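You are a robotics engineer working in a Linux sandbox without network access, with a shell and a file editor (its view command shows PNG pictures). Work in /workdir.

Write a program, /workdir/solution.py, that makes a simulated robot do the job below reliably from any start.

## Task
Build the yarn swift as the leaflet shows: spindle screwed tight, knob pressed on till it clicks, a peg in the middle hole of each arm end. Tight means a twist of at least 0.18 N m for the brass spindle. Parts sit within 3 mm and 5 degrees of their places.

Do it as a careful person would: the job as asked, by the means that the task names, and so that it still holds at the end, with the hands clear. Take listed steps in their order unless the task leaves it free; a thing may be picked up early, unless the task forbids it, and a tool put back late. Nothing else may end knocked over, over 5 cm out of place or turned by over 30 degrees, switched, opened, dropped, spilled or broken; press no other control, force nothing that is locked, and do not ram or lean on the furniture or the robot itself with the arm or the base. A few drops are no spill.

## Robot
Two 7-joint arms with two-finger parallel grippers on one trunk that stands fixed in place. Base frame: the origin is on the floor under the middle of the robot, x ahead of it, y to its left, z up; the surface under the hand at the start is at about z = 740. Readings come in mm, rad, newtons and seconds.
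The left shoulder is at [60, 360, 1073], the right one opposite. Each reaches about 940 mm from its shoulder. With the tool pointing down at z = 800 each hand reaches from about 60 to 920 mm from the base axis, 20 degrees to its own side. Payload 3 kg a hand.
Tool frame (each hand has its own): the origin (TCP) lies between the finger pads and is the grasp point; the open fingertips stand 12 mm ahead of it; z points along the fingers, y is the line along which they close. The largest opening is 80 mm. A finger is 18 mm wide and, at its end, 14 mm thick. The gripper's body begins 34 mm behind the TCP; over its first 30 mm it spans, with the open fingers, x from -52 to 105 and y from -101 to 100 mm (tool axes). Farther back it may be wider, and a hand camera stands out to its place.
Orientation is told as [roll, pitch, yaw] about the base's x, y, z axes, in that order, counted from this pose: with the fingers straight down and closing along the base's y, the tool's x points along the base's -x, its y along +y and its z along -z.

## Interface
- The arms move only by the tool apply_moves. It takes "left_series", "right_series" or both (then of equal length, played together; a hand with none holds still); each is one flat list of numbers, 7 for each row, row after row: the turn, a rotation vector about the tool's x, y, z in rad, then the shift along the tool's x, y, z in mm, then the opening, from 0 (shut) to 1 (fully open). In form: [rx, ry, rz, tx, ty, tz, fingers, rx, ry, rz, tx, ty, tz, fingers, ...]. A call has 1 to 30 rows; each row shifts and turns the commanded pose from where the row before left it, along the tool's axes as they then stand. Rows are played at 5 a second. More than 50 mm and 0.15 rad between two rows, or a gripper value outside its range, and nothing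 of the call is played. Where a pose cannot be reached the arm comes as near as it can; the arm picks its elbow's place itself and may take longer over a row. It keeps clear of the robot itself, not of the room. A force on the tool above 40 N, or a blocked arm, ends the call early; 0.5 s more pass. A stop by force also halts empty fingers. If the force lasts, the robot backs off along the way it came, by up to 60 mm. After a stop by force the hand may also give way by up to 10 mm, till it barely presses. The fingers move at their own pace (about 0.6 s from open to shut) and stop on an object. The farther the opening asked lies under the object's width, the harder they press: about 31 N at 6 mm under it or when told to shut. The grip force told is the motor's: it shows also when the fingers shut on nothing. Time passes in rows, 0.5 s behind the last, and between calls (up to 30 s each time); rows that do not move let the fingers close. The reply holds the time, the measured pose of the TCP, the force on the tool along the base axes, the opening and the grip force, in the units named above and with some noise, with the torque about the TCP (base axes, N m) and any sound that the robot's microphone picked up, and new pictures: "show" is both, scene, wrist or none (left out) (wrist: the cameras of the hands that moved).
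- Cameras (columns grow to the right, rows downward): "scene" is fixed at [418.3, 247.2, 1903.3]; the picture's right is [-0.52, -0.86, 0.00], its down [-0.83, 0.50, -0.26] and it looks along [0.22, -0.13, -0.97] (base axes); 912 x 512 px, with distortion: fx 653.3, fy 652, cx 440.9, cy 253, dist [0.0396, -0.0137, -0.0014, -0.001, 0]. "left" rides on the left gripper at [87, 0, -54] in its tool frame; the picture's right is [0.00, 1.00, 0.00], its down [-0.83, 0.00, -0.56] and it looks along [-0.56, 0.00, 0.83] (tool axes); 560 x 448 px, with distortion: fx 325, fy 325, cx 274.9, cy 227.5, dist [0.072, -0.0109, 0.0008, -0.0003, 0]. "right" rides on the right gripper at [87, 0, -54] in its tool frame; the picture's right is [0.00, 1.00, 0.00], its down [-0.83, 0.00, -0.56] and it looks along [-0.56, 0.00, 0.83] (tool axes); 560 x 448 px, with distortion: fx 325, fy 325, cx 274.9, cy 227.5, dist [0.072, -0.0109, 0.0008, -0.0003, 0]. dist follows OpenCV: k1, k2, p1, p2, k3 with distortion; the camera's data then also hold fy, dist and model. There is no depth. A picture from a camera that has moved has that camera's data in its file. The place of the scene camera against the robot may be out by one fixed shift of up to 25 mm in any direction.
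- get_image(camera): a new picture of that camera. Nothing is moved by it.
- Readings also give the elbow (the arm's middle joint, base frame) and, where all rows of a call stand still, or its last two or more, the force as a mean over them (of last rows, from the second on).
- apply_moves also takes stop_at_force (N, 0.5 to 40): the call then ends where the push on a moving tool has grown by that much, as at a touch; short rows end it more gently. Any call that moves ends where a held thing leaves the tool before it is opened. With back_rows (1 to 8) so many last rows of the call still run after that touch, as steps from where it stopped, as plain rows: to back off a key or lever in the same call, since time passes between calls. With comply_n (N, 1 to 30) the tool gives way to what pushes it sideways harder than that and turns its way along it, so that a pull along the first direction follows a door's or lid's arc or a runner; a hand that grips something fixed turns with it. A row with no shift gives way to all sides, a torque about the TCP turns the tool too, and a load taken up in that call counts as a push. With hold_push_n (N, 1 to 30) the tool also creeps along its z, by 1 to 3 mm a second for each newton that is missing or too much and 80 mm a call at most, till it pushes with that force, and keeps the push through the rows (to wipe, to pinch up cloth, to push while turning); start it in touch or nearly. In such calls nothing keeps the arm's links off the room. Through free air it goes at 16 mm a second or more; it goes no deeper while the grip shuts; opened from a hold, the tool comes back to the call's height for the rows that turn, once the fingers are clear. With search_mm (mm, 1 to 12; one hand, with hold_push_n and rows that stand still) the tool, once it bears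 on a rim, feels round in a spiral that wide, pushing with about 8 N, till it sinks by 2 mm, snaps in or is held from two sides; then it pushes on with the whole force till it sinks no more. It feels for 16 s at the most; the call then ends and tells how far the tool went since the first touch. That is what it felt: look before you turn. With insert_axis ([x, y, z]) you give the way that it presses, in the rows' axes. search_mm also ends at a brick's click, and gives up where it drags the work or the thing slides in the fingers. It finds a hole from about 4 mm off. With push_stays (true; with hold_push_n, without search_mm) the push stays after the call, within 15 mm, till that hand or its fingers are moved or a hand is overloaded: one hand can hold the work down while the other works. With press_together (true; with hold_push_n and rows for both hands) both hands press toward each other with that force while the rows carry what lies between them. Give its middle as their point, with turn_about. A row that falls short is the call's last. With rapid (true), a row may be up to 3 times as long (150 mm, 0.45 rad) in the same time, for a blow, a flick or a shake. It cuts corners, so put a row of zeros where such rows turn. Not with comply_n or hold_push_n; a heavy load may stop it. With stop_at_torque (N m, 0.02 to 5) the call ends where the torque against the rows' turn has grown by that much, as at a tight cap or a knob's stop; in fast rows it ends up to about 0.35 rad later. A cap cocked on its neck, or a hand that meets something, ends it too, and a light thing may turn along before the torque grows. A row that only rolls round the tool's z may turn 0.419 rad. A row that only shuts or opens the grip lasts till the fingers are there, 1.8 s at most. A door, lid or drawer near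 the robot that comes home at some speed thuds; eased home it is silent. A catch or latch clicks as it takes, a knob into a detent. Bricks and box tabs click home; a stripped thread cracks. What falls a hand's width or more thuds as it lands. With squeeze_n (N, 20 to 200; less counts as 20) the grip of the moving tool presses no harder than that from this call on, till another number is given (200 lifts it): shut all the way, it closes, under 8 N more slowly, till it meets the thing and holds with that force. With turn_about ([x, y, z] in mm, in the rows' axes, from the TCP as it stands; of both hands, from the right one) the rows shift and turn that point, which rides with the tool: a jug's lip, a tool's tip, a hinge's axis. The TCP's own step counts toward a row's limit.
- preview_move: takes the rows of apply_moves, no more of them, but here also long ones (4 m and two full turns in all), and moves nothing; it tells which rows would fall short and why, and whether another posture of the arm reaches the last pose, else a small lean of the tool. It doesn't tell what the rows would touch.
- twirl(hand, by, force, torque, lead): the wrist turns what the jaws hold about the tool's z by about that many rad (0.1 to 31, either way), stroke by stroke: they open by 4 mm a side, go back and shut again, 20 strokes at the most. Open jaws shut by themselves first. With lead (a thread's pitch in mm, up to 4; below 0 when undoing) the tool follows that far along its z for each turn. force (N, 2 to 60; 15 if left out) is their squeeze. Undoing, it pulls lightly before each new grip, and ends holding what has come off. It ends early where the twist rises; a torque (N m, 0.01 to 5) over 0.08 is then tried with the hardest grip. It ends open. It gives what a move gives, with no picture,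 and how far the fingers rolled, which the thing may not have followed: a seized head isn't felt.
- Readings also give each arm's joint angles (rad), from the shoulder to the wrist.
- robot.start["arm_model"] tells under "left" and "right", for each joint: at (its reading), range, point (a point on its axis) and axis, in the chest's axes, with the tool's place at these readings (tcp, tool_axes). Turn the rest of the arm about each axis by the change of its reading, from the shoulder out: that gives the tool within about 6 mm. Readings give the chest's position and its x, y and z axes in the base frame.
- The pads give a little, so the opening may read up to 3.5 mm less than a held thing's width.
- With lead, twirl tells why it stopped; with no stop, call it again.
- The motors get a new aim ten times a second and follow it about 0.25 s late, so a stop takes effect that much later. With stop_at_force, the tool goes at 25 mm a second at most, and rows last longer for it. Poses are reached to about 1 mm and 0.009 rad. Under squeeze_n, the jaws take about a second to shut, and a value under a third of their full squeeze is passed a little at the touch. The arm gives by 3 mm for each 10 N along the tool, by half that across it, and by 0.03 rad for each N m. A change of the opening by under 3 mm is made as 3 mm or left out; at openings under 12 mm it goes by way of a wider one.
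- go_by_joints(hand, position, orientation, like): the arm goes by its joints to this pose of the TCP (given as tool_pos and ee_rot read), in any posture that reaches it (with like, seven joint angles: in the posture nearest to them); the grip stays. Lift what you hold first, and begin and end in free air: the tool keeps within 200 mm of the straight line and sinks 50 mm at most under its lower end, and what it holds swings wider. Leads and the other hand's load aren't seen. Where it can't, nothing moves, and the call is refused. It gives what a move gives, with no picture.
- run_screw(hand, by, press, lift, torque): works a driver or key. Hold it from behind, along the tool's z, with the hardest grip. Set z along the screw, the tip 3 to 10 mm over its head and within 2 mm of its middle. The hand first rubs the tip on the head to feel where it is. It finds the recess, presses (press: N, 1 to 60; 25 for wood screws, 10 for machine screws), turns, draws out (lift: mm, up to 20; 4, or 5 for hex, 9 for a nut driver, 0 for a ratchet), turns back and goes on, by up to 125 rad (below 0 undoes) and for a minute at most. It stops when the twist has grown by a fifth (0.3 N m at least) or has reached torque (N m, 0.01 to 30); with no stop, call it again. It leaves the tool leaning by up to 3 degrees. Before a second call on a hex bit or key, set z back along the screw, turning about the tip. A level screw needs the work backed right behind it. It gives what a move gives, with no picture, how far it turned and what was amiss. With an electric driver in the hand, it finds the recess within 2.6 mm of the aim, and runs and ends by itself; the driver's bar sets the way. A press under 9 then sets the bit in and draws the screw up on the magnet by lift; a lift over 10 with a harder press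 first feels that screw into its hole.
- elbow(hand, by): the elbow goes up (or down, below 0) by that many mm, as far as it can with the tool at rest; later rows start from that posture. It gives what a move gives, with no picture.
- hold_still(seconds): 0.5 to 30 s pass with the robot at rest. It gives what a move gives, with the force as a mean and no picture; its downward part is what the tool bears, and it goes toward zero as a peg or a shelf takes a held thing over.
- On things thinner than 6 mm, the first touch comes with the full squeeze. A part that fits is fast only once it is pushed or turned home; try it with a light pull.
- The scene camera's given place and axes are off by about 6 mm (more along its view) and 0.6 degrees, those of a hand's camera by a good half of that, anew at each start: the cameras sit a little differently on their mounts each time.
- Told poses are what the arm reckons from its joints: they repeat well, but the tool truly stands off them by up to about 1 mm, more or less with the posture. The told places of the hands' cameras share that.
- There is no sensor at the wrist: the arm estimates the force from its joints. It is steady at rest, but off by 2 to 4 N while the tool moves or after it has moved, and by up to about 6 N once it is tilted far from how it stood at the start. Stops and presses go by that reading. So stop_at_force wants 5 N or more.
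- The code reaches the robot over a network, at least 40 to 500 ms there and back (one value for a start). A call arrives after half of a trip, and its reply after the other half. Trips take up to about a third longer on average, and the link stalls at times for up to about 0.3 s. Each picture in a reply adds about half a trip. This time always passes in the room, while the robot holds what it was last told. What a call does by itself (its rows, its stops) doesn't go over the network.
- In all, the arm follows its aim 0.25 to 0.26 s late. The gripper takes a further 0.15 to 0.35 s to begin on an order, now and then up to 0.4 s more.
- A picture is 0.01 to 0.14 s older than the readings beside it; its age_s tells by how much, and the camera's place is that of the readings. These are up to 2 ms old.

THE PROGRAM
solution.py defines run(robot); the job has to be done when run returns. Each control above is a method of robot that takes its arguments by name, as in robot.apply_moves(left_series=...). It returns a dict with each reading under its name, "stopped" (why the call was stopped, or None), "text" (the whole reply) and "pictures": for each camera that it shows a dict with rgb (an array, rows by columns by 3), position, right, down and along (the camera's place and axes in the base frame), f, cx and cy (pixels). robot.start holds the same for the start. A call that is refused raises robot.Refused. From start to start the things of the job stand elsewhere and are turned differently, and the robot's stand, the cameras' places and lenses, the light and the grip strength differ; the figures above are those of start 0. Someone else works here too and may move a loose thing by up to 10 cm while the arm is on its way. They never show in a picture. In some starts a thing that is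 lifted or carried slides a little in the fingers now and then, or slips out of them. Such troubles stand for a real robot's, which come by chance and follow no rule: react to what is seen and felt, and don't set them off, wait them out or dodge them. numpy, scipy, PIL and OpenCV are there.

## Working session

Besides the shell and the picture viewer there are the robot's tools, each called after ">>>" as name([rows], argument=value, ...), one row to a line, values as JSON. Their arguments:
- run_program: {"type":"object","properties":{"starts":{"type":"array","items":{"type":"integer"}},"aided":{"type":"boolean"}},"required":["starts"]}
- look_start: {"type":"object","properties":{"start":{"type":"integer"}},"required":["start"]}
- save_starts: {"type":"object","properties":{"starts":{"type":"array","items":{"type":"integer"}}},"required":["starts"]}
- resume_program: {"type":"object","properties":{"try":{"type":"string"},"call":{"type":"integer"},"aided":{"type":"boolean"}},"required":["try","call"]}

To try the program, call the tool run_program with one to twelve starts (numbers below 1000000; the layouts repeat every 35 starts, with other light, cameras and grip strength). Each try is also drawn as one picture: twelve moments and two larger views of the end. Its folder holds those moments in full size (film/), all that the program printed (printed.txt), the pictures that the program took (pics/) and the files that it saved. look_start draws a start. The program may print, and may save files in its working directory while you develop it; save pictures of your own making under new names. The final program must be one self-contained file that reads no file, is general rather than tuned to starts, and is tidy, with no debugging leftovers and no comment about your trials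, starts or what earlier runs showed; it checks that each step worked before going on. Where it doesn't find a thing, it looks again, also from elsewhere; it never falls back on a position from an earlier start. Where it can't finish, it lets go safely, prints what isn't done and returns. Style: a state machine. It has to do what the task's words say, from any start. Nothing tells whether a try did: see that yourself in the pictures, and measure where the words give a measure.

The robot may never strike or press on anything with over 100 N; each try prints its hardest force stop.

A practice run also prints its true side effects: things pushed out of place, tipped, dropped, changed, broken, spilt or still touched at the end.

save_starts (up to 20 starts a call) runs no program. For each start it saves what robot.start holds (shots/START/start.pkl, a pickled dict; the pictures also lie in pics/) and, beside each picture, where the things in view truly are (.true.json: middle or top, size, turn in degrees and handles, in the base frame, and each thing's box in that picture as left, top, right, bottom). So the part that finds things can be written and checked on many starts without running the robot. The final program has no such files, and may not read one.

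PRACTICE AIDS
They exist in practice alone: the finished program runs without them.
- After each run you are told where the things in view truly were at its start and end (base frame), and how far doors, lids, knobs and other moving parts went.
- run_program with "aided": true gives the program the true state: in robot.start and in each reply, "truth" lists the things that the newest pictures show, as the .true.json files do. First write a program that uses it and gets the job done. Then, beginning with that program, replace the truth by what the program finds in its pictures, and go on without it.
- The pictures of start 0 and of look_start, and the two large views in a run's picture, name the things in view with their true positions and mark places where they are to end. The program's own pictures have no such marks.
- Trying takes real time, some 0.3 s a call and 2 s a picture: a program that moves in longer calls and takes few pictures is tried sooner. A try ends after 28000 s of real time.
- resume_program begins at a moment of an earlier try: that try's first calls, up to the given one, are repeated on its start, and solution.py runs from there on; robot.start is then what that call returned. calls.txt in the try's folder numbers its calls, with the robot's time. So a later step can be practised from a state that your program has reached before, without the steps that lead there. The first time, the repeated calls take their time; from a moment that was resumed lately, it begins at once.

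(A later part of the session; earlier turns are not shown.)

View /tmp/a.png

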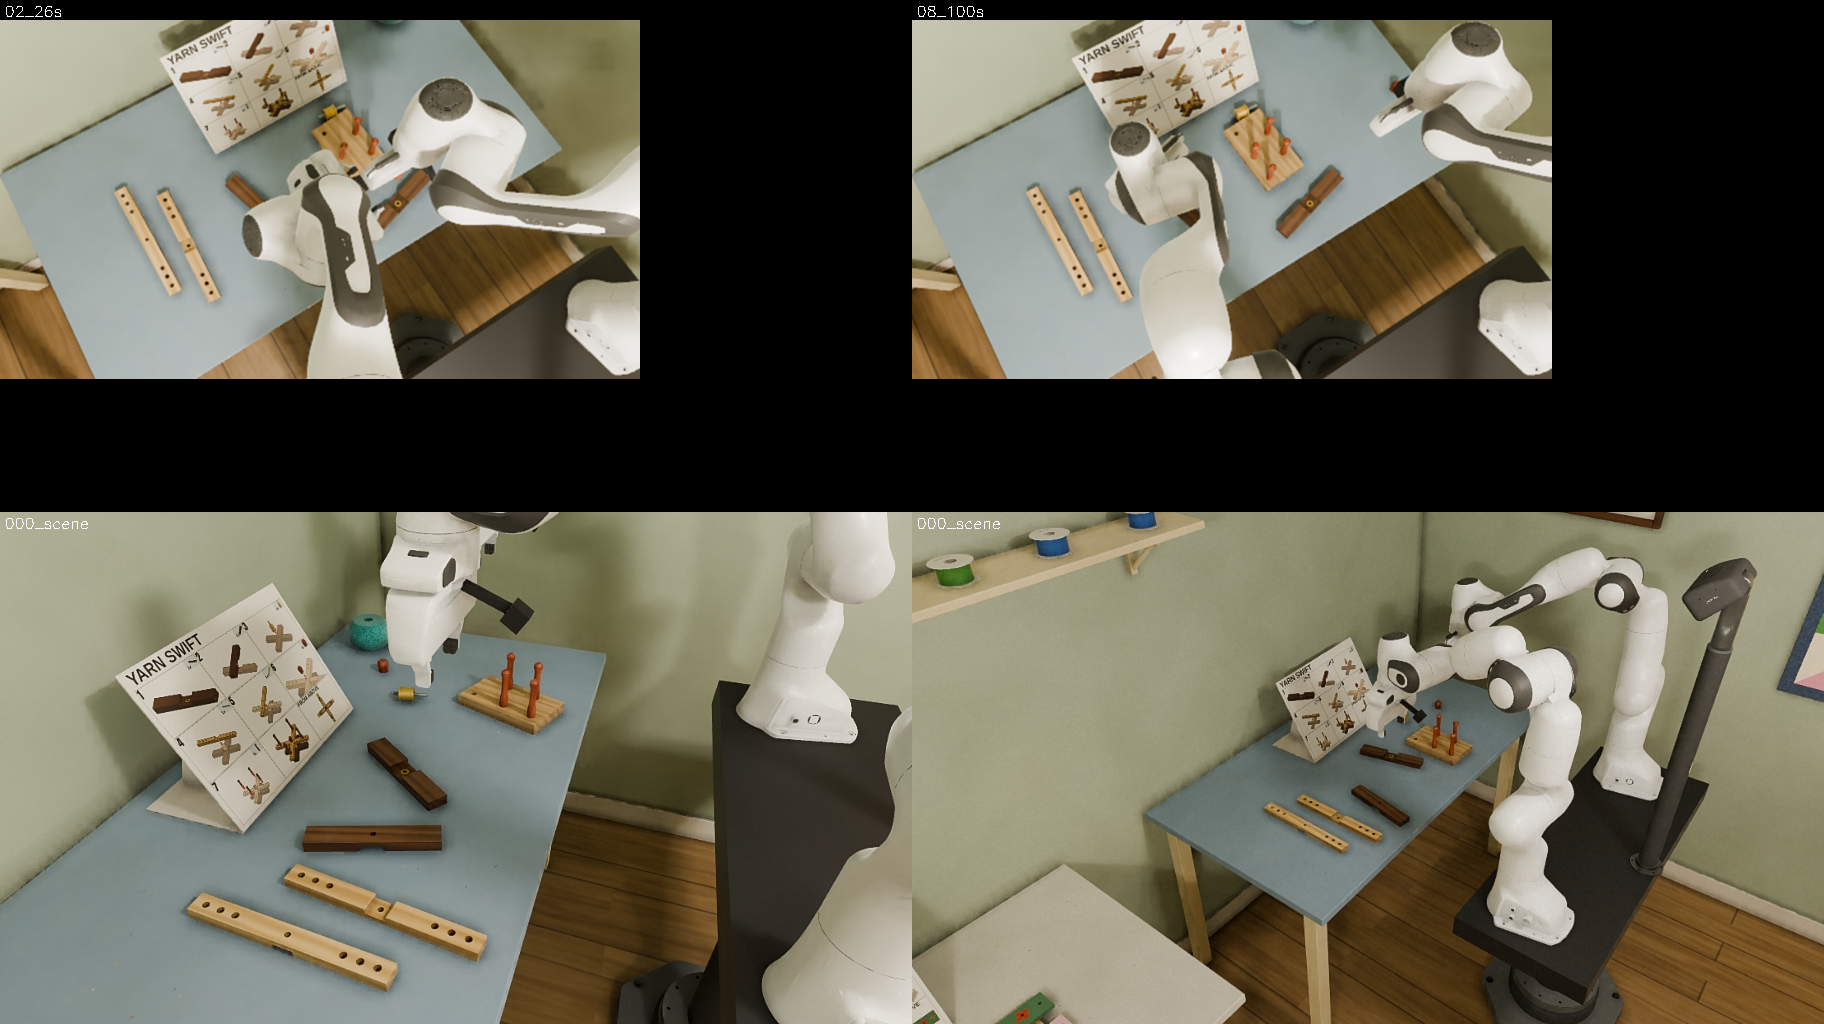

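```bash
cd /workdir; ls -la . src dev; wc -l src/*; cat src/00_head.py src/10_shapes.py src/15_parts.py
```

```text
.:
total 76
drwxr-xr-x  9 agent agent  4096 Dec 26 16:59 .
drwxr-xr-x 22 root  root   4096 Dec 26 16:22 ..
drwxr-xr-x  2 agent agent  4096 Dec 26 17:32 dev
drwxr-xr-x  2 agent agent  4096 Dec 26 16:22 pics
drwxr-xr-x 42 agent agent  4096 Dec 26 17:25 runs
drwxr-xr-x 37 agent agent  4096 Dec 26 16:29 shots
-rw-r--r--  1 agent agent 38191 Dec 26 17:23 solution.py
drwxr-xr-x  2 agent agent  4096 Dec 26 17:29 src
drwxr-xr-x  3 agent agent  4096 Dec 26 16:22 start0
drwxr-xr-x  2 agent agent  4096 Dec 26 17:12 survey

dev:
total 108
drwxr-xr-x 2 agent agent 4096 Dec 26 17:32 .
drwxr-xr-x 9 agent agent 4096 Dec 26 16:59 ..
-rw-r--r-- 1 agent agent 2279 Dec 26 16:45 cam.py
-rw-r--r-- 1 agent agent 1666 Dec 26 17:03 f1.py
-rw-r--r-- 1 agent agent  320 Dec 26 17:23 f10.py
-rw-r--r-- 1 agent agent  571 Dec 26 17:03 f2.py
-rw-r--r-- 1 agent agent  477 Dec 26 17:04 f3.py
-rw-r--r-- 1 agent agent 3449 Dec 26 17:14 f4.py
-rw-r--r-- 1 agent agent  292 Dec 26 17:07 f5.py
-rw-r--r-- 1 agent agent  611 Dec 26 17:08 f6.py
-rw-r--r-- 1 agent agent  222 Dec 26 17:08 f7.py
-rw-r--r-- 1 agent agent  285 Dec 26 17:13 f8.py
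-rw-r--r-- 1 agent agent  772 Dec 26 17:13 f9.py
-rw-r--r-- 1 agent agent 1424 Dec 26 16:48 geo.py
-rw-r--r-- 1 agent agent 2676 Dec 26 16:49 geo2.py
-rw-r--r-- 1 agent agent 1077 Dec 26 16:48 lib.py
-rw-r--r-- 1 agent agent 1780 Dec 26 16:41 mo.py
-rw-r--r-- 1 agent agent  806 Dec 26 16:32 mont.py
-rw-r--r-- 1 agent agent 2121 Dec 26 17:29 p1.py
-rw-r--r-- 1 agent agent 1151 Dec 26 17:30 p2.py
-rw-r--r-- 1 agent agent 1368 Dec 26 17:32 p3.py
-rw-r--r-- 1 agent agent 1345 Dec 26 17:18 plot.py
-rw-r--r-- 1 agent agent 1657 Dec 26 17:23 pv.py
-rw-r--r-- 1 agent agent 2142 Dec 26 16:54 survey_prog.py
-rw-r--r-- 1 agent agent  747 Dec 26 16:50 t1.py
-rw-r--r-- 1 agent agent  850 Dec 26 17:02 t2.py
-rw-r--r-- 1 agent agent  384 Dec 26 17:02 t3.py

src:
total 68
drwxr-xr-x 2 agent agent  4096 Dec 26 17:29 .
drwxr-xr-x 9 agent agent  4096 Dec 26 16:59 ..
-rw-r--r-- 1 agent agent  2301 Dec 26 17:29 00_head.py
-rw-r--r-- 1 agent agent  7797 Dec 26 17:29 10_shapes.py
-rw-r--r-- 1 agent agent  5407 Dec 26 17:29 15_parts.py
-rw-r--r-- 1 agent agent 13991 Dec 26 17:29 20_vision.py
-rw-r--r-- 1 agent agent  6483 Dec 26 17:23 25_finding.py
-rw-r--r-- 1 agent agent  4524 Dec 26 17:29 30_reach.py
-rw-r--r-- 1 agent agent  6444 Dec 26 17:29 35_plan.py
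   93 src/00_head.py
  156 src/10_shapes.py
  103 src/15_parts.py
  280 src/20_vision.py
  124 src/25_finding.py
   89 src/30_reach.py
  121 src/35_plan.py
  966 total
"""Builds the yarn swift: two crossed feet, brass spindle, two crossed arms, knob, four pegs.

The hand cameras calibrate themselves on the parts and find each part by fitting its shape to
the edges in the pictures.  A state machine takes the leaflet's steps in order, checks each one
and repeats what failed.  Units are mm, rad and N; a pose is a 4 x 4 matrix in the base frame.
"""
import itertools
import math
from collections import namedtuple
from functools import cached_property

import cv2
import numpy as np
from scipy.spatial import ConvexHull, cKDTree
from scipy.spatial.transform import Rotation

PI = math.pi
UP = np.array([0.0, 0.0, 1.0])
HANDS = ("left", "right")


class Trouble(Exception):
    """A step did not work."""


# ---------------------------------------------------------------- poses

def pose(point=(0, 0, 0), turn=(0, 0, 0)):
    out = np.eye(4)
    out[:3, :3] = cv2.Rodrigues(np.array(turn, float))[0]
    out[:3, 3] = point
    return out


def shift(x=0.0, y=0.0, z=0.0):
    out = np.eye(4)
    out[:3, 3] = x, y, z
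    return out


def about(axis, angle):
    return pose(turn=np.eye(3)["xyz".index(axis)] * angle)


def flat(x, y, z, yaw=0.0):
    return pose((x, y, z), (0, 0, yaw))


def inverse(frame):
    out = np.eye(4)
    out[:3, :3] = frame[:3, :3].T
    out[:3, 3] = -frame[:3, :3].T @ frame[:3, 3]
    return out


def carry(frame, points):
    return np.asarray(points, float) @ frame[:3, :3].T + frame[:3, 3]


def turn_of(frame):
    return Rotation.from_matrix(frame[:3, :3]).as_rotvec()


def yaw_of(frame):
    return math.atan2(frame[1, 0], frame[0, 0])


def tilt_of(frame):
    return math.acos(np.clip(frame[2, 2], -1, 1))


def wrap(angle, period=2 * PI):
    return (angle + period / 2) % period - period / 2


def unit(vectors):
    vectors = np.asarray(vectors, float)
    return vectors / np.maximum(np.linalg.norm(vectors, axis=-1, keepdims=True), 1e-9)


def apart(a, b):
    """Distance and angle between two poses."""
    step = inverse(a) @ b
    return np.linalg.norm(step[:3, 3]), np.linalg.norm(turn_of(step))


DOWN = about("y", PI)


def tool_at(point, yaw=0.0, pitch=0.0):
    """Fingers down, camera looking toward yaw; a positive pitch swings the fingertips back."""
    return flat(*point, yaw) @ about("y", pitch) @ DOWN


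# ---------------------------------------------------------------- shapes

# Tint of each stuff against the table: log red/green, log green/blue, log brightness.
TABLE, BEECH, WALNUT, RED, BRASS, STEEL, RUBBER, PLASTIC, PAPER, YARN, BORE = range(11)
TINTS = np.array([[0, 0, 0], [0.27, 0.42, 0.15], [0.45, 0.5, -0.7], [0.8, 0.7, -0.4],
                  [0.25, 0.7, 0.2], [0.05, 0.1, 0.1], [0.08, 0.08, -1.2], [0.08, 0.08, 0.3],
                  [0.12, 0.12, 0.45], [-0.6, 0.05, -0.1], [0.3, 0.4, -2.5]])


class Solid:
    """A convex piece of a shape."""

    def __init__(self, corners, stuff):
        self.corners = np.array(corners, float)
        self.stuff = stuff
        hull = ConvexHull(self.corners)
        self.planes = np.unique(hull.equations.round(6), axis=0)
        self.triangles = self.corners[hull.simplices]
        self.middle = self.corners.mean(0)
        self.radius = np.linalg.norm(self.corners - self.middle, axis=1).max()


def box(xs, ys, zs, stuff):
    return Solid(list(itertools.product(xs, ys, zs)), stuff)


def circle(count):
    angles = (np.arange(count) + 0.5) * 2 * PI / count
    return np.c_[np.cos(angles), np.sin(angles), np.zeros(count)]


class Shape:
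    """Convex solids, and points along the edges that a picture may show.

    An edge point is a row: place, direction, the normals of its two faces, stuff inside and
    stuff outside.  The last is -1 unless the edge is a mark on a face, like a hole's rim.
    """

    def __init__(self, stuff, solids=()):
        self.stuff, self.solids = stuff, list(solids)
        self.edges = np.zeros((0, 14))
        self.flanks = np.zeros((0, 5))
        self.spins, self.rests, self.grasps = np.eye(4)[None], [], []

    @cached_property
    def corners(self):
        return np.vstack([solid.corners for solid in self.solids])

    @cached_property
    def core(self):
        """Points well inside the shape."""
        return np.vstack([solid.middle + share * (solid.corners - solid.middle)
                          for solid in self.solids for share in (0.3, 0.6)])

    @cached_property
    def skin(self):
        """Points all over the shape's surface."""
        spacing = 20 if self.stuff in (PAPER, PLASTIC) else 6
        points = [self.corners]
        for triangle in np.vstack([solid.triangles for solid in self.solids]):
            count = int(np.linalg.norm(triangle - triangle[[1, 2, 0]], axis=1).max() / spacing * 1.5) + 1
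            shares = [(i, j, count - i - j) for i in range(count + 1) for j in range(count + 1 - i)]
            points.append(np.array(shares) @ triangle / count)
        points = np.vstack(points)
        return points[np.unique(np.round(points / spacing), axis=0, return_index=True)[1]]

    def add_edge(self, places, directions, first, second, inside, outside=-1):
        rows = np.zeros((len(places), 14))
        rows[:, :3], rows[:, 3:6], rows[:, 6:9], rows[:, 9:12] = places, directions, first, second
        rows[:, 12:] = inside, outside
        self.edges = np.vstack([self.edges, rows])

    def add_line(self, a, b, first, second, stuff, spacing=4.0):
        a, b = np.array(a, float), np.array(b, float)
        count = int(np.clip(np.linalg.norm(b - a) / spacing + 0.37, 3, 40))
        share = (np.arange(count)[:, None] + 0.75) / (count + 0.5)
        self.add_edge(a + share * (b - a), unit(b - a), first, second, stuff)

    def add_prism(self, outline, width, stuff):
        """Edges of an outline in x and z, counterclockwise, drawn out along y."""
        corners = np.array([(x, 0, z) for x, z in outline], float)
        sides = np.roll(corners, -1, 0) - corners
        normals = unit(np.c_[sides[:, 2], sides[:, 1], -sides[:, 0]])
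        half = np.array([0, width / 2, 0])
        for i, corner in enumerate(corners):
            if sides[i - 1] @ normals[i] > 1e-6:
                self.add_line(corner - half, corner + half, normals[i - 1], normals[i], stuff, 2.0)
            if np.linalg.norm(sides[i]) > 4:
                for side in (half, -half):
                    self.add_line(corner + side, corner + sides[i] + side, normals[i], unit(side), stuff)

    def add_mark(self, middle, radius, facing, inside, outside):
        ring = circle(20)
        self.add_edge(np.array(middle) + radius * ring, np.cross(UP, ring), facing * UP, ring,
                      inside, outside)

    def add_turned(self, profile, stuff):
        """A body of revolution about z; the profile lists radius and height from below."""
        corners = np.array([(0, profile[0][1]), *profile, (0, profile[-1][1])], float)
        sides = np.diff(corners, axis=0)
        normals = unit(np.c_[sides[:, 1], -sides[:, 0]])
        for i in range(1, len(corners) - 1):
            (radius, z), (next_radius, next_z) = corners[i], corners[i + 1]
            if sides[i - 1] @ normals[i] > 1e-6:
                ring = circle(32 if radius > 7 else 14)
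                faces = [n[0] * ring + n[1] * UP for n in normals[i - 1:i + 1]]
                self.add_edge(radius * ring + z * UP, np.cross(UP, ring), *faces, stuff)
            if next_z > z:
                ring = circle(12)
                self.solids.append(Solid(np.r_[radius * ring + z * UP, next_radius * ring + next_z * UP], stuff))
                count = int((next_z - z) / 2 + 0.87)
                for share in (np.arange(count) + 0.5) / count:
                    self.flanks = np.vstack([self.flanks, [*(corners[i] + share * sides[i]), *normals[i], stuff]])

    def outline(self, eye):
        """The edge points that bound the shape, or mark it, as seen from eye."""
        edges = self.edges
        sight = unit(eye - edges[:, :3])
        first, second = (sight * edges[:, 6:9]).sum(1), (sight * edges[:, 9:12]).sum(1)
        found = [edges[np.where(edges[:, 13] >= 0, first > 0.3, first * second < 0)]]
        radius, z, out, up, stuff = self.flanks.T
        cosine = (out * radius - up * (eye[2] - z)) / (out * max(math.hypot(*eye[:2]), 1e-6))
        seen = abs(cosine) < 0.95
        radius, z, out, up, stuff = self.flanks[seen].T
        for side in (1, -1):
            angle = math.atan2(eye[1], eye[0]) + side * np.arccos(cosine[seen])
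            c, s = np.cos(angle), np.sin(angle)
            normal = np.c_[out * c, out * s, up]
            found.append(np.c_[radius * c, radius * s, z, -up * c, -up * s, out,
                               normal, normal, stuff, np.full(len(z), -1)])
        return np.vstack(found)

    def depth_along(self, eye, rays):
        """How far each unit ray runs until it meets the shape, and the stuff there."""
        depth, stuff = np.full(len(rays), np.inf), np.zeros(len(rays), int)
        for solid in self.solids:
            offset = solid.middle - eye
            near = np.flatnonzero(offset @ offset - np.maximum(rays @ offset, 0) ** 2 < solid.radius ** 2)
            if len(near):
                rate = rays[near] @ solid.planes[:, :3].T + 1e-12
                meet = -(solid.planes[:, :3] @ eye + solid.planes[:, 3]) / rate
                enter = np.where(rate < 0, meet, 0).max(1)
                hit = (enter < np.where(rate > 0, meet, np.inf).min(1)) & (enter < depth[near])
                depth[near[hit]], stuff[near[hit]] = enter[hit], solid.stuff
        return depth, stuff

    def gap_to(self, points, within=np.inf):
        """A lower bound of each point's distance from the shape, capped at within."""
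        gap = np.full(len(points), within, float)
        for solid in self.solids:
            near = np.flatnonzero(((points - solid.middle) ** 2).sum(1) < (solid.radius + within) ** 2)
            if len(near):
                beyond = (points[near] @ solid.planes[:, :3].T + solid.planes[:, 3]).max(1)
                gap[near] = np.minimum(gap[near], beyond)
        return gap

# ---------------------------------------------------------------- the parts

# A way to lie on the table: pose, size of the part that a top view shows, yaws worth a try.
Rest = namedtuple("Rest", "at length width height yaws")


class Grasp:
    """The tool's pose on a part; only a firm grasp may fit the part."""

    def __init__(self, tool, width, cost, firm):
        self.tool, self.width, self.cost, self.firm = tool, width, cost, firm


def spins(count):
    return np.array([about("z", 2 * PI * i / count) for i in range(count)])


class Bar(Shape):
    """A bar with a half-lap notch; its origin is the middle of its underside as it is fitted."""

    def __init__(self, length, width, height, notch_up, stuff, holes):
        end, lap, half = length / 2, width / 2 + 0.6, height / 2
        sides = (-width / 2, width / 2)
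        super().__init__(stuff, [box((-end, -lap), sides, (0, height), stuff), box((lap, end), sides, (0, height), stuff),
                                 box((-lap, lap), sides, (0, half) if notch_up else (half, height), stuff)])
        outline = [(-end, 0), (end, 0), (end, height), (lap, height), (lap, half), (-lap, half),
                   (-lap, height), (-end, height)]
        self.add_prism(outline if notch_up else [(-x, height - z) for x, z in outline], width, stuff)
        for x, radius in holes:
            self.add_mark((x, 0, half if notch_up and x == 0 else height), radius, 1, BORE, stuff)
        self.spins = spins(2)
        self.rests = [Rest(np.eye(4), length, width, height, 1)]
        for offset, lean in itertools.product((0, *np.arange(lap + 13, end - 10, 18)), (0, 12, -12, 24, -24, 36, -36)):
            tips = 12 * math.cos(math.radians(lean)) + 9.5 * abs(math.sin(math.radians(lean)))
            for x in {offset, -offset}:
                cost = abs(offset - lap - 13) / 10 + (x < 0) * 0.5 + abs(lean) / 8
                self.grasps.append(Grasp(tool_at((x, 0, tips + 2.5), 0, math.radians(lean)), width, cost, offset < lap + 35))


class Turned(Shape):
    """A body of revolution about z."""

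    def __init__(self, stuff, *sections):
        super().__init__(stuff)
        for profile, own_stuff in sections:
            self.add_turned(profile, own_stuff)
        self.spins = spins(24)

    def add_grasps(self, z, width, cost, firm, leans, back=0.0):
        """Grasps across the axis at height z; each lean is from the axis, in degrees, with its cost."""
        for lean, extra in leans.items():
            for angle in {lean, -lean}:
                tool = tool_at((0, 0, z), 0, math.radians(angle)) @ shift(z=-back)
                self.grasps.append(Grasp(tool, width, cost + extra, firm))


LYING = about("y", PI / 2)
END_FOR_END = shift(z=32) @ about("x", PI)

LOWER_FOOT = Bar(220, 40, 20, True, WALNUT, [])
LOWER_FOOT.add_mark((0, 0, 10), 8.1, 1, BRASS, WALNUT)
LOWER_FOOT.add_mark((0, 0, 10), 4, 1, BORE, BRASS)
UPPER_FOOT = Bar(220, 40, 20, False, WALNUT, [(0, 4.7)])
ARM_HOLES = [(0, 4.4)] + [(side * x, 5.3) for side in (1, -1) for x in (85, 110, 135)]
LOWER_ARM = Bar(310, 32, 18, True, BEECH, ARM_HOLES)
UPPER_ARM = Bar(310, 32, 18, False, BEECH, ARM_HOLES)

SPINDLE = Turned(BRASS, ([(3.8, -15.5), (3.8, 0)], STEEL),
                 ([(15.7, 0), (15.7, 4), (14, 4), (14, 28), (15.7, 28), (15.7, 32)], BRASS),
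                 ([(3.9, 32), (3.9, 62.5)], STEEL))
SPINDLE.rests = [Rest(shift(-16, 0, 15.7) @ LYING, 32, 31, 31, 8)]
SPINDLE.add_grasps(48, 7.8, 0, True, {0: 0, 15: 1, 30: 1, 45: 1, 60: 1, 75: 1}, back=3)
SPINDLE.add_grasps(52, 7.8, 3, False, {45: 1, 60: 1, 90: 0, 105: 1, 120: 2}, back=6)
SPINDLE.add_grasps(16, 28, 0, False, {90: 0})
SPINDLE.add_grasps(16, 31.4, 2, False, {45: 2, 60: 1, 75: 0, 105: 0, 120: 1, 135: 2}, back=4)
SPINDLE.grasps += [Grasp(shift(z=16) @ about("x", side * PI / 2) @ shift(z=-back), 32, cost, False)
                   for side in (1, -1) for back, cost in ((18, 2), (21.5, 6))]

KNOB = Turned(RED, ([(11.2, 0), (11.2, 9.4), (12.5, 9.4), (14.1, 20.8), (8.9, 28.5)], RED))
KNOB.rests = [Rest(np.eye(4), 26, 26, 28, 1), Rest(shift(-14, 0, 11.1) @ about("y", 1.43), 28, 26, 26, 8),
              Rest(shift(z=28.5) @ about("y", PI), 26, 26, 28, 1)]
KNOB.add_grasps(17, 28, 0, True, {0: 0})
KNOB.add_grasps(18, 28, 0, True, {15: 2, 30: 5, 45: 8, 60: 9, 75: 10}, back=3)
KNOB.add_grasps(19, 28, 3, False, {45: 3, 135: 3, 150: 1, 165: 1}, back=7)

PEG = Turned(RED, ([(4.85, -16), (4.85, 0), (9, 0), (9, 19), (7, 30), (7, 64), (10, 78.5), (5.8, 84.3)], RED))
PEG.rests = [Rest(shift(-40, 0, 9) @ about("y", 1.557), 88, 17, 18, 2)]
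PEG.add_grasps(57, 14, 0, True, {0: 0, 15: 2, 30: 4, 45: 6})
PEG.add_grasps(47, 14, 5, True, {60: 1, 75: 0, 90: 1}, back=8)

BLOCK = Shape(BEECH, [box((-100, 100), (-60, 60), (0, 24), BEECH)])
BLOCK.add_prism([(-100, 0), (100, 0), (100, 24), (-100, 24)], 120, BEECH)
BLOCK.add_mark((75, 35, 24), 5.75, 1, BORE, BEECH)
BLOCK.rests = [Rest(np.eye(4), 200, 120, 24, 2)]
SPINDLE_SLOT = shift(75, 35, 24)
PEG_SLOTS = [shift(x, y, 24) for x, y in ((-75, 35), (-40, -35), (-5, 35), (30, -35))]

LEAFLET_SIDE = [(0, 0), (200, 0), (140, 300)]
LEAFLET = Shape(PAPER, [Solid([(x, y, z) for x, z in LEAFLET_SIDE for y in (-210, 210)], PAPER)])
LEAFLET.add_prism(LEAFLET_SIDE, 420, PAPER)
LEAFLET.edges = LEAFLET.edges[LEAFLET.edges[:, 0] < LEAFLET.edges[:, 2] * 140 / 300 + 1]
YARN_BALL = Turned(YARN, ([(40, 0), (60, 25), (60, 70), (40, 95)], YARN))
```

```bash
cd /workdir; cat src/20_vision.py src/25_finding.py
```

```text
# ---------------------------------------------------------------- pictures

class Thing:
    """A shape at a pose; the pose is None while the thing is not found."""

    def __init__(self, name, shape, at=None):
        self.name, self.shape, self.at = name, shape, at


def finger(side):
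    shank = ((8, -7), (16, -7), (27, -26), (10, -26), (10, -36), (27, -36))
    return Shape(PLASTIC, [box((-9.5, 9.5), (0, side * 9), (-7, 12), RUBBER),
                           box((-9.5, 9.5), (side * 9, side * 14.5), (-7, 12), PLASTIC),
                           Solid([(x, side * y, z) for x in (-11, 11) for y, z in shank], PLASTIC)])


FINGERS = {side: finger(side) for side in (1, -1)}


def fingers_at(tool, width):
    return [Thing("finger", shape, tool @ shift(y=side * width / 2)) for side, shape in FINGERS.items()]


class Camera:
    """What is learnt about a hand camera: how it sits on its mount, and the table's tint."""

    def __init__(self):
        self.mount = np.eye(4)
        self.table_tint = None


class View:
    """One picture, with the place of its camera."""

    def __init__(self, picture, camera, fingers):
        self.camera, self.fingers = camera, fingers
        self.rgb = picture["rgb"].astype(np.float32)
        self.height, self.width = self.rgb.shape[:2]
        self.focal = np.array([picture["f"], picture.get("fy", picture["f"])])
        self.centre = np.array([picture["cx"], picture["cy"]])
        self.lens = np.array(picture.get("dist", np.zeros(5)), float)
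        axes = np.array([picture["right"], picture["down"], picture["along"]]).T
        self.told = pose(picture["position"], Rotation.from_matrix(axes).as_rotvec())
        self.jitter = np.eye(4)
        logs = np.log(cv2.GaussianBlur(self.rgb, (0, 0), 0.7) + 8)
        self.tint = np.dstack([logs[..., 0] - logs[..., 1], logs[..., 1] - logs[..., 2], logs.mean(2)])
        if camera.table_tint is None:
            tints = self.tint[:self.height * 2 // 3].reshape(-1, 3)
            warmth = tints[:, 0] + tints[:, 1]
            camera.table_tint = np.median(tints[warmth < np.percentile(warmth, 20) + 0.1], axis=0)
        self.tint -= camera.table_tint
        bare = abs(self.tint[..., :2]).max(2) < 0.06
        if bare.mean() > 0.05:
            self.tint[..., 2] -= np.median(self.tint[..., 2][bare])

    @property
    def at(self):
        return self.told @ self.camera.mount @ self.jitter

    def pixels(self, points):
        """Pixels of base-frame points; those out of the lens's range land far outside."""
        seen = carry(inverse(self.at), points)
        x, y = seen[..., 0] / np.maximum(seen[..., 2], 1), seen[..., 1] / np.maximum(seen[..., 2], 1)
        k1, k2, p1, p2, k3 = self.lens
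        r2 = np.minimum(x * x + y * y, 1.6)
        gain = 1 + r2 * (k1 + r2 * (k2 + r2 * k3))
        bent = np.stack([x * gain + 2 * p1 * x * y + p2 * (r2 + 2 * x * x),
                         y * gain + 2 * p2 * x * y + p1 * (r2 + 2 * y * y)], -1)
        return np.where(seen[..., 2:] > 1, np.clip(bent, -9, 9), 9) * self.focal + self.centre

    def rays(self, pixels):
        matrix = np.array([[self.focal[0], 0, self.centre[0]], [0, self.focal[1], self.centre[1]], [0, 0, 1]])
        plain = cv2.undistortPoints(np.array(pixels, float).reshape(-1, 1, 2), matrix, self.lens)[:, 0]
        return unit(np.c_[plain, np.ones(len(plain))] @ self.at[:3, :3].T)

    def on_level(self, pixels, z):
        rays, eye = self.rays(pixels), self.at[:3, 3]
        return eye + rays * ((z - eye[2]) / np.minimum(rays[:, 2], -1e-3))[:, None]

    def shows(self, pixels, margin=0):
        return ((pixels > margin) & (pixels < np.array([self.width, self.height]) - 1 - margin)).all(-1)

    def first_met(self, rays, things):
        """Depth and stuff of the nearest thing along each ray."""
        depth, stuff = np.full(len(rays), np.inf), np.full(len(rays), TABLE)
        for thing in (*things, *self.fingers):
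            back = inverse(thing.at)
            own_depth, own_stuff = thing.shape.depth_along(carry(back, self.at[:3, 3]), rays @ back[:3, :3].T)
            nearer = own_depth < depth
            depth[nearer], stuff[nearer] = own_depth[nearer], own_stuff[nearer]
        return depth, stuff

    def cover(self, things):
        """A mask of the pixels that the things and the fingers hide, with a small rim."""
        pixels = np.stack(np.meshgrid(np.arange(1.5, self.width, 4), np.arange(1.5, self.height, 4)), -1)
        hidden = np.isfinite(self.first_met(self.rays(pixels), things)[0]).reshape(pixels.shape[:2])
        hidden = cv2.resize(hidden.astype(np.uint8), (self.width, self.height), interpolation=cv2.INTER_NEAREST)
        return cv2.dilate(hidden, np.ones((7, 7), np.uint8)) > 0

    def likeness(self, stuff):
        """From -1 to 1, how much each pixel looks like the stuff."""
        red, yellow, shade = np.moveaxis(self.tint, 2, 0)
        warmth, redness = red + yellow, red - 0.75 * yellow
        if stuff == TABLE:
            return np.clip((0.15 - abs(warmth)) / 0.05, -1, 1)
        if stuff == YARN:
            return np.clip((-0.25 - red) / 0.1, -1, 1)
        if stuff == PAPER:
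            return np.clip((warmth - 0.11) / 0.05, -1, 1)
        own = {BEECH: (shade + 0.5) / 0.2, WALNUT: (-0.2 - shade) / 0.2,
               RED: (redness - 0.05) / 0.1, BRASS: (-0.05 - redness) / 0.1}[stuff]
        return np.minimum(np.clip((warmth - 0.22) / 0.1, -1, 1), np.clip(own, -0.4, 1))


def sample(image, pixels):
    pixels = np.asarray(pixels, np.float32)
    return cv2.remap(image, pixels[..., 0], pixels[..., 1], cv2.INTER_LINEAR, borderMode=cv2.BORDER_REPLICATE)


class Edges:
    """The edge points of one thing that one view should show, and where the view has them."""

    def __init__(self, view, thing, scene, reach):
        self.view, self.thing = view, thing
        rows = thing.shape.outline(carry(inverse(thing.at), view.at[:3, 3]))
        places = carry(thing.at, rows[:, :3])
        pixels = view.pixels(places)
        keep = view.shows(pixels, reach + 4)
        rows, places, pixels = rows[keep], places[keep], pixels[keep]
        along = unit(view.pixels(carry(thing.at, rows[:, :3] + 0.1 * rows[:, 3:6])) - pixels)
        outward = np.where(rows[:, 13:] >= 0, rows[:, 9:12], rows[:, 6:9] + rows[:, 9:12])
        outward = view.pixels(carry(thing.at, rows[:, :3] + 0.1 * outward)) - pixels
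        across = along[:, ::-1] * (1, -1)
        across *= np.where((across * outward).sum(1, keepdims=True) < 0, -1, 1)
        inside, outside = rows[:, 12].astype(int), rows[:, 13].astype(int)
        keep = np.zeros(len(rows), bool)
        if len(rows):
            probes = pixels + across * np.array([0, -2.5, 1.5, 4])[:, None, None]
            depth, stuff = view.first_met(view.rays(probes), scene)
            depth, stuff = depth.reshape(4, -1), stuff.reshape(4, -1)
            distance = np.linalg.norm(places - view.at[:3, 3], axis=1)
            bounding = (stuff[1] == inside) & (stuff[2] == stuff[3]) & (stuff[2] != inside) & (depth[2] > distance - 8)
            keep = (depth[0] > distance - 2) & np.where(outside >= 0, abs(depth - distance).max(0) < 10, bounding)
            outside = np.where(outside >= 0, outside, stuff[2])
        self.rows = rows[keep]
        self.shaded = (thing.at[2, :3] @ rows[keep, 6:9].T < -0.9) | (thing.at[2, :3] @ rows[keep, 9:12].T < -0.9)
        self.local, self.across = rows[keep, :3], across[keep]
        self.pixels, self.found = pixels[keep], np.zeros(keep.sum(), bool)
        if keep.any():
            self.search(along[keep], inside[keep], outside[keep], reach)

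    def search(self, along, inside, outside, reach):
        """Takes the step of the expected tint across each edge point, then centres on it."""
        offsets = np.arange(-reach - 1.5, reach + 1.51, 0.5)
        tints = self.across_edge(self.view.tint, self.pixels, offsets, along) * (1, 1, 0.3)
        steps = tints[:, 6:] - tints[:, :-6]
        expected = (TINTS[outside] - TINTS[inside]) * (1, 1, 0.3)
        size = np.linalg.norm(expected, axis=1)
        strength = (steps * unit(expected)[:, None]).sum(2)
        shiny = (inside == STEEL) & (outside == TABLE)
        strength[shiny] = np.linalg.norm(steps[shiny], axis=2)
        offsets = offsets[3:-3]
        best = (strength * np.exp(-0.4 * (offsets / reach) ** 2)).argmax(1)
        self.found = strength[np.arange(len(best)), best] > np.where(inside == BORE, 0.04, np.maximum(0.2 * size, 0.05))
        self.found &= (best > 0) & (best < len(offsets) - 1)
        self.pixels = self.pixels + self.across * offsets[best, None]
        offsets = np.arange(-2, 2.01, 0.5)
        for _ in range(2):
            colours = self.across_edge(self.view.rgb, self.pixels, offsets, along)
            change, beyond = colours[:, -1:] - colours[:, :1], unit(colours[:, -1:])
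            change -= (self.shaded & (inside != WALNUT))[:, None, None] * beyond * (change * beyond).sum(2, keepdims=True)
            slopes = (np.diff(colours, axis=1) * unit(change)).sum(2)
            weights = np.maximum(slopes, 0) ** 2 + 1e-9
            self.pixels = self.pixels + self.across * (weights @ (offsets[1:] - 0.25) / weights.sum(1))[:, None]

    def across_edge(self, image, pixels, offsets, along):
        line = pixels[:, None] + self.across[:, None] * offsets[:, None]
        return sum(sample(image, line + side * along[:, None]) for side in (-0.8, 0, 0.8)) / 3

    def misses(self):
        return ((self.pixels - self.view.pixels(carry(self.thing.at, self.local))) * self.across).sum(1)

    def agreeing(self):
        return self.found & (abs(self.misses()) < np.where(self.shaded, 2.0, 1.0))

    def slopes(self, frame):
        """How each point moves across its edge when it is shifted and turned in frame's axes."""
        camera = self.view.at
        places = carry(self.thing.at, self.local)
        seen = carry(inverse(camera), places)
        pull = self.across * self.view.focal / seen[:, 2:]
        pull = np.c_[pull, -(pull * seen[:, :2]).sum(1) / seen[:, 2]] @ camera[:3, :3].T @ frame[:3, :3]
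        return np.c_[pull, np.cross(carry(inverse(frame), places), pull)]


class Freedom:
    """Lets a fit shift and turn things together in the axes of a frame, each way by its spread."""

    def __init__(self, things, spread, frame):
        self.things, self.spread, self.frame = things, np.array(spread, float), frame
        self.moved = np.zeros(6)

    def slopes(self, edges):
        return edges.slopes(self.frame) if edges.thing in self.things else None

    def move(self, step):
        motion = self.frame @ pose(step[:3], step[3:]) @ inverse(self.frame)
        for thing in self.things:
            thing.at = motion @ thing.at
        self.frame = shift(*self.frame[:3, :3] @ step[:3]) @ self.frame


class MountFreedom(Freedom):
    """Lets a fit change how a camera sits on its hand."""

    def __init__(self, camera):
        super().__init__((), (3, 3, 3, 0.01, 0.01, 0.01), None)
        self.camera = camera
        self.moved = np.r_[camera.mount[:3, 3], turn_of(camera.mount)]

    def slopes(self, edges):
        return -edges.slopes(edges.view.at) if edges.view.camera is self.camera else None

    def move(self, step):
        self.camera.mount = self.camera.mount @ pose(step[:3], step[3:])


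class JitterFreedom(Freedom):
    """Lets a fit allow for the arm's own error at one picture."""

    def __init__(self, view):
        super().__init__((), (0.3, 0.3, 0.3, 0.0007, 0.0007, 0.0007), None)
        self.view = view
        self.moved = np.r_[view.jitter[:3, 3], turn_of(view.jitter)]

    def slopes(self, edges):
        return -edges.slopes(self.view.at) if edges.view is self.view else None

    def move(self, step):
        self.view.jitter = self.view.jitter @ pose(step[:3], step[3:])


def sliding(*things):
    """The freedom of things that stand or lie on the table."""
    return Freedom(things, (30, 30, 0, 0, 0, 0.3), shift(*things[0].at[:3, 3]))


def fit(views, things, freedoms, scene, reaches=(8, 4, 2.5, 2)):
    """Moves what is free until the things' edges match the views; returns the last edges."""
    spread = np.concatenate([freedom.spread for freedom in freedoms])
    for reach in reaches:
        all_edges = [Edges(view, thing, scene, reach) for view in views for thing in things]
        all_edges = [edges for edges in all_edges if len(edges.found)]
        for tolerance in np.geomspace(reach, reach / 4, 4):
            normal = np.eye(len(spread))
            pull = -np.concatenate([freedom.moved for freedom in freedoms]) / np.maximum(spread, 1e-9) * (spread > 0)
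            for edges in all_edges:
                blocks = [(i, freedom.slopes(edges)) for i, freedom in enumerate(freedoms)]
                blocks = [(i, slopes) for i, slopes in blocks if slopes is not None]
                if blocks:
                    columns = np.concatenate([np.arange(6) + 6 * i for i, _ in blocks])
                    slopes = np.hstack([slopes for _, slopes in blocks]) * spread[columns]
                    misses = edges.misses()
                    weights = edges.found * np.where(edges.shaded, 0.2, 1) / (1 + (misses / tolerance) ** 2) ** 1.5
                    normal[np.ix_(columns, columns)] += slopes.T @ (slopes * weights[:, None])
                    pull[columns] += slopes.T @ (misses * weights)
            steps = (np.linalg.solve(normal, pull) * spread).reshape(-1, 6)
            for freedom, step in zip(freedoms, steps):
                freedom.move(step)
                freedom.moved = freedom.moved + step
    return all_edges


def agreement(all_edges, *things, within=np.inf):
    """The share of the things' expected edge points that the views bear out, and their number."""
    flags = [edges.agreeing()[abs(edges.local[:, 0]) < within] for edges in all_edges if edges.thing in things]
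    count = sum(map(len, flags))
    return sum(flag.sum() for flag in flags) / (count + 5), count


# ---------------------------------------------------------------- finding things on the table

CELL = 3.0
PLAN = np.stack(np.meshgrid(np.arange(300, 1200, CELL), np.arange(-900, 900, CELL), [0.0], indexing="ij"), -1)[:, :, 0]


def plan_view(views, covers, stuff, level):
    """From -1 to 1, how much each cell of a level plane looks like the stuff; 0 where unseen."""
    total, count = np.zeros(PLAN.shape[:2], np.float32), np.zeros(PLAN.shape[:2], np.float32)
    for view, cover in zip(views, covers):
        pixels = cv2.resize(view.pixels(PLAN[2::5, 2::5] + level * UP), PLAN.shape[1::-1])
        seen = view.shows(pixels) & (sample(cover.astype(np.float32), pixels) < 0.5)
        total += seen * sample(view.likeness(stuff), pixels)
        count += seen
    return total / (count + 0.3)


def peaks(evidence, length, width, count):
    """The best places (x, y, yaw) for a rectangle that is filled, and bare around."""
    reach = int((math.hypot(length, width) / 2 + 14) / CELL)
    x, y = np.mgrid[-reach:reach + 1, -reach:reach + 1] * CELL
    best, best_yaw = np.full(evidence.shape, -np.inf, np.float32), np.zeros(evidence.shape, np.float32)
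    for yaw in np.linspace(0, PI, int(length / 7) if length > 1.3 * width else 1, endpoint=False):
        beyond = np.maximum(abs(x * math.cos(yaw) + y * math.sin(yaw)) - length / 2,
                            abs(y * math.cos(yaw) - x * math.sin(yaw)) - width / 2)
        inside, rim = beyond < 0, (beyond > 4) & (beyond < 14)
        filled, ringed = (cv2.filter2D(evidence, -1, mask / mask.sum(), borderType=cv2.BORDER_CONSTANT)
                          for mask in (inside, rim))
        score = np.minimum(filled - 0.6 * ringed, 4 * filled)
        best_yaw[score > best] = yaw
        best = np.maximum(best, score)
    found = []
    while len(found) < count and best.max() > 0.3:
        cell = np.unravel_index(best.argmax(), best.shape)
        found.append((*PLAN[cell][:2], best_yaw[cell]))
        near = abs(carry(inverse(flat(*PLAN[cell], best_yaw[cell])), PLAN))
        best[(near[..., 0] < 0.7 * length) & (near[..., 1] < 0.7 * width)] = -1
    return found


class Table:
    """The table top: its height, and how far each cell lies inside its edge."""

    def __init__(self, z):
        self.z = z
        self.inset = np.zeros(PLAN.shape[:2], np.float32)
        self.left = self.right = 0.0

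    def trace(self, views):
        bare = plan_view(views, [view.cover(()) for view in views], TABLE, self.z) > 0.2
        bare = cv2.morphologyEx(bare.astype(np.uint8), cv2.MORPH_OPEN, np.ones((9, 9), np.uint8))
        outline = max(cv2.findContours(bare, cv2.RETR_EXTERNAL, cv2.CHAIN_APPROX_SIMPLE)[0], key=cv2.contourArea)
        top = cv2.fillConvexPoly(np.zeros_like(bare), cv2.convexHull(outline), 1)
        self.inset = cv2.distanceTransform(np.pad(top, 1), cv2.DIST_L2, 3)[1:-1, 1:-1] * CELL
        self.right, self.left = np.percentile(PLAN[top > 0][:, 1], (0.5, 99.5))

    def inset_at(self, points):
        cells = np.round((np.asarray(points)[..., :2] - PLAN[0, 0, :2]) / CELL).astype(int)
        cells = np.clip(cells, 0, np.array(self.inset.shape) - 1)
        return self.inset[cells[..., 0], cells[..., 1]]


def best_views(views, thing, scene, count):
    """The views that show the most of a thing's edges at the largest size."""
    sizes = [len(Edges(view, thing, [*scene, thing], 2).found) / np.linalg.norm(view.at[:3, 3] - thing.at[:3, 3])
             for view in views]
    return [views[i] for i in np.argsort(sizes)[::-1][:count] if sizes[i] > 0]


def filling(views, thing, scene):
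    """From -1 to 1, how much the pixels inside a thing's outline look like its stuff."""
    values = [np.zeros(3)]
    for view in views:
        pixels = view.pixels(carry(thing.at, thing.shape.core))
        pixels = pixels[view.shows(pixels, 2)]
        if len(pixels):
            rays = view.rays(pixels)
            depth, stuff = view.first_met(rays, [thing])
            pixels = pixels[(stuff == thing.shape.stuff) & (depth < view.first_met(rays, scene)[0])]
        if len(pixels):
            values.append(sample(view.likeness(thing.shape.stuff), pixels[None])[0])
    return np.concatenate(values).mean()


def try_pose(views, shape, at, scene, reaches=(8, 4, 2)):
    """Fits a shape from a guessed pose; returns how well it matches, and the fitted pose."""
    trial = Thing("trial", shape, at)
    all_edges = fit(views, [trial], [sliding(trial)], [*scene, trial], reaches)
    share = agreement(all_edges, trial)[0]
    if isinstance(shape, Bar):
        share *= 0.4 + 0.6 * agreement(all_edges, trial, within=22)[0]
    return share * np.clip(0.5 + filling(views, trial, scene), 0, 1), trial.at


def search(views, shape, scene, table, rests):
    """Looks for a shape anywhere on the table; returns matches as (score, pose), best first."""
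    covers = [view.cover(scene) for view in views]
    matches = []
    for rest, length, width, height, spins in rests:
        evidence = plan_view(views, covers, shape.stuff, table.z + height / 2)
        for x, y, yaw in peaks(np.where(table.inset > 0, evidence, -0.5), length, width, 3):
            guesses = [flat(x, y, table.z, yaw + 2 * PI * i / spins) @ rest for i in range(spins)]
            chosen = best_views(views, Thing("trial", shape, guesses[0]), scene, 4)
            matches += [try_pose(chosen, shape, guess, scene) for guess in guesses if chosen]
    return sorted(matches, key=lambda match: -match[0])


def pin_contrast(views, at, scene):
    """How clearly a rod shows where the outer half of the spindle's long pin would be."""
    contrasts = []
    for view in views:
        line = carry(at, np.outer(np.arange(50, 61, 1.0), UP))
        across = unit(np.cross(at[:3, 2], line[0] - view.at[:3, 3]))
        offsets = np.arange(-7, 7.1, 0.5)
        points = line[:, None] + offsets[:, None] * across
        pixels = view.pixels(points)
        distance = np.linalg.norm(line[0] - view.at[:3, 3])
        if view.shows(pixels, 2).all() and (view.first_met(view.rays(pixels[::5, ::4]), scene)[0] > distance).all():
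            profile = np.median(sample(view.tint, pixels), axis=0)
            ends = profile[:4].mean(0), profile[-4:].mean(0)
            beyond = np.maximum(profile - np.maximum(*ends), np.minimum(*ends) - profile).clip(0)
            contrasts.append(np.linalg.norm(beyond[abs(offsets) < 3.5] * (3, 3, 1), axis=1).mean())
    return np.mean(contrasts) if contrasts else None
```

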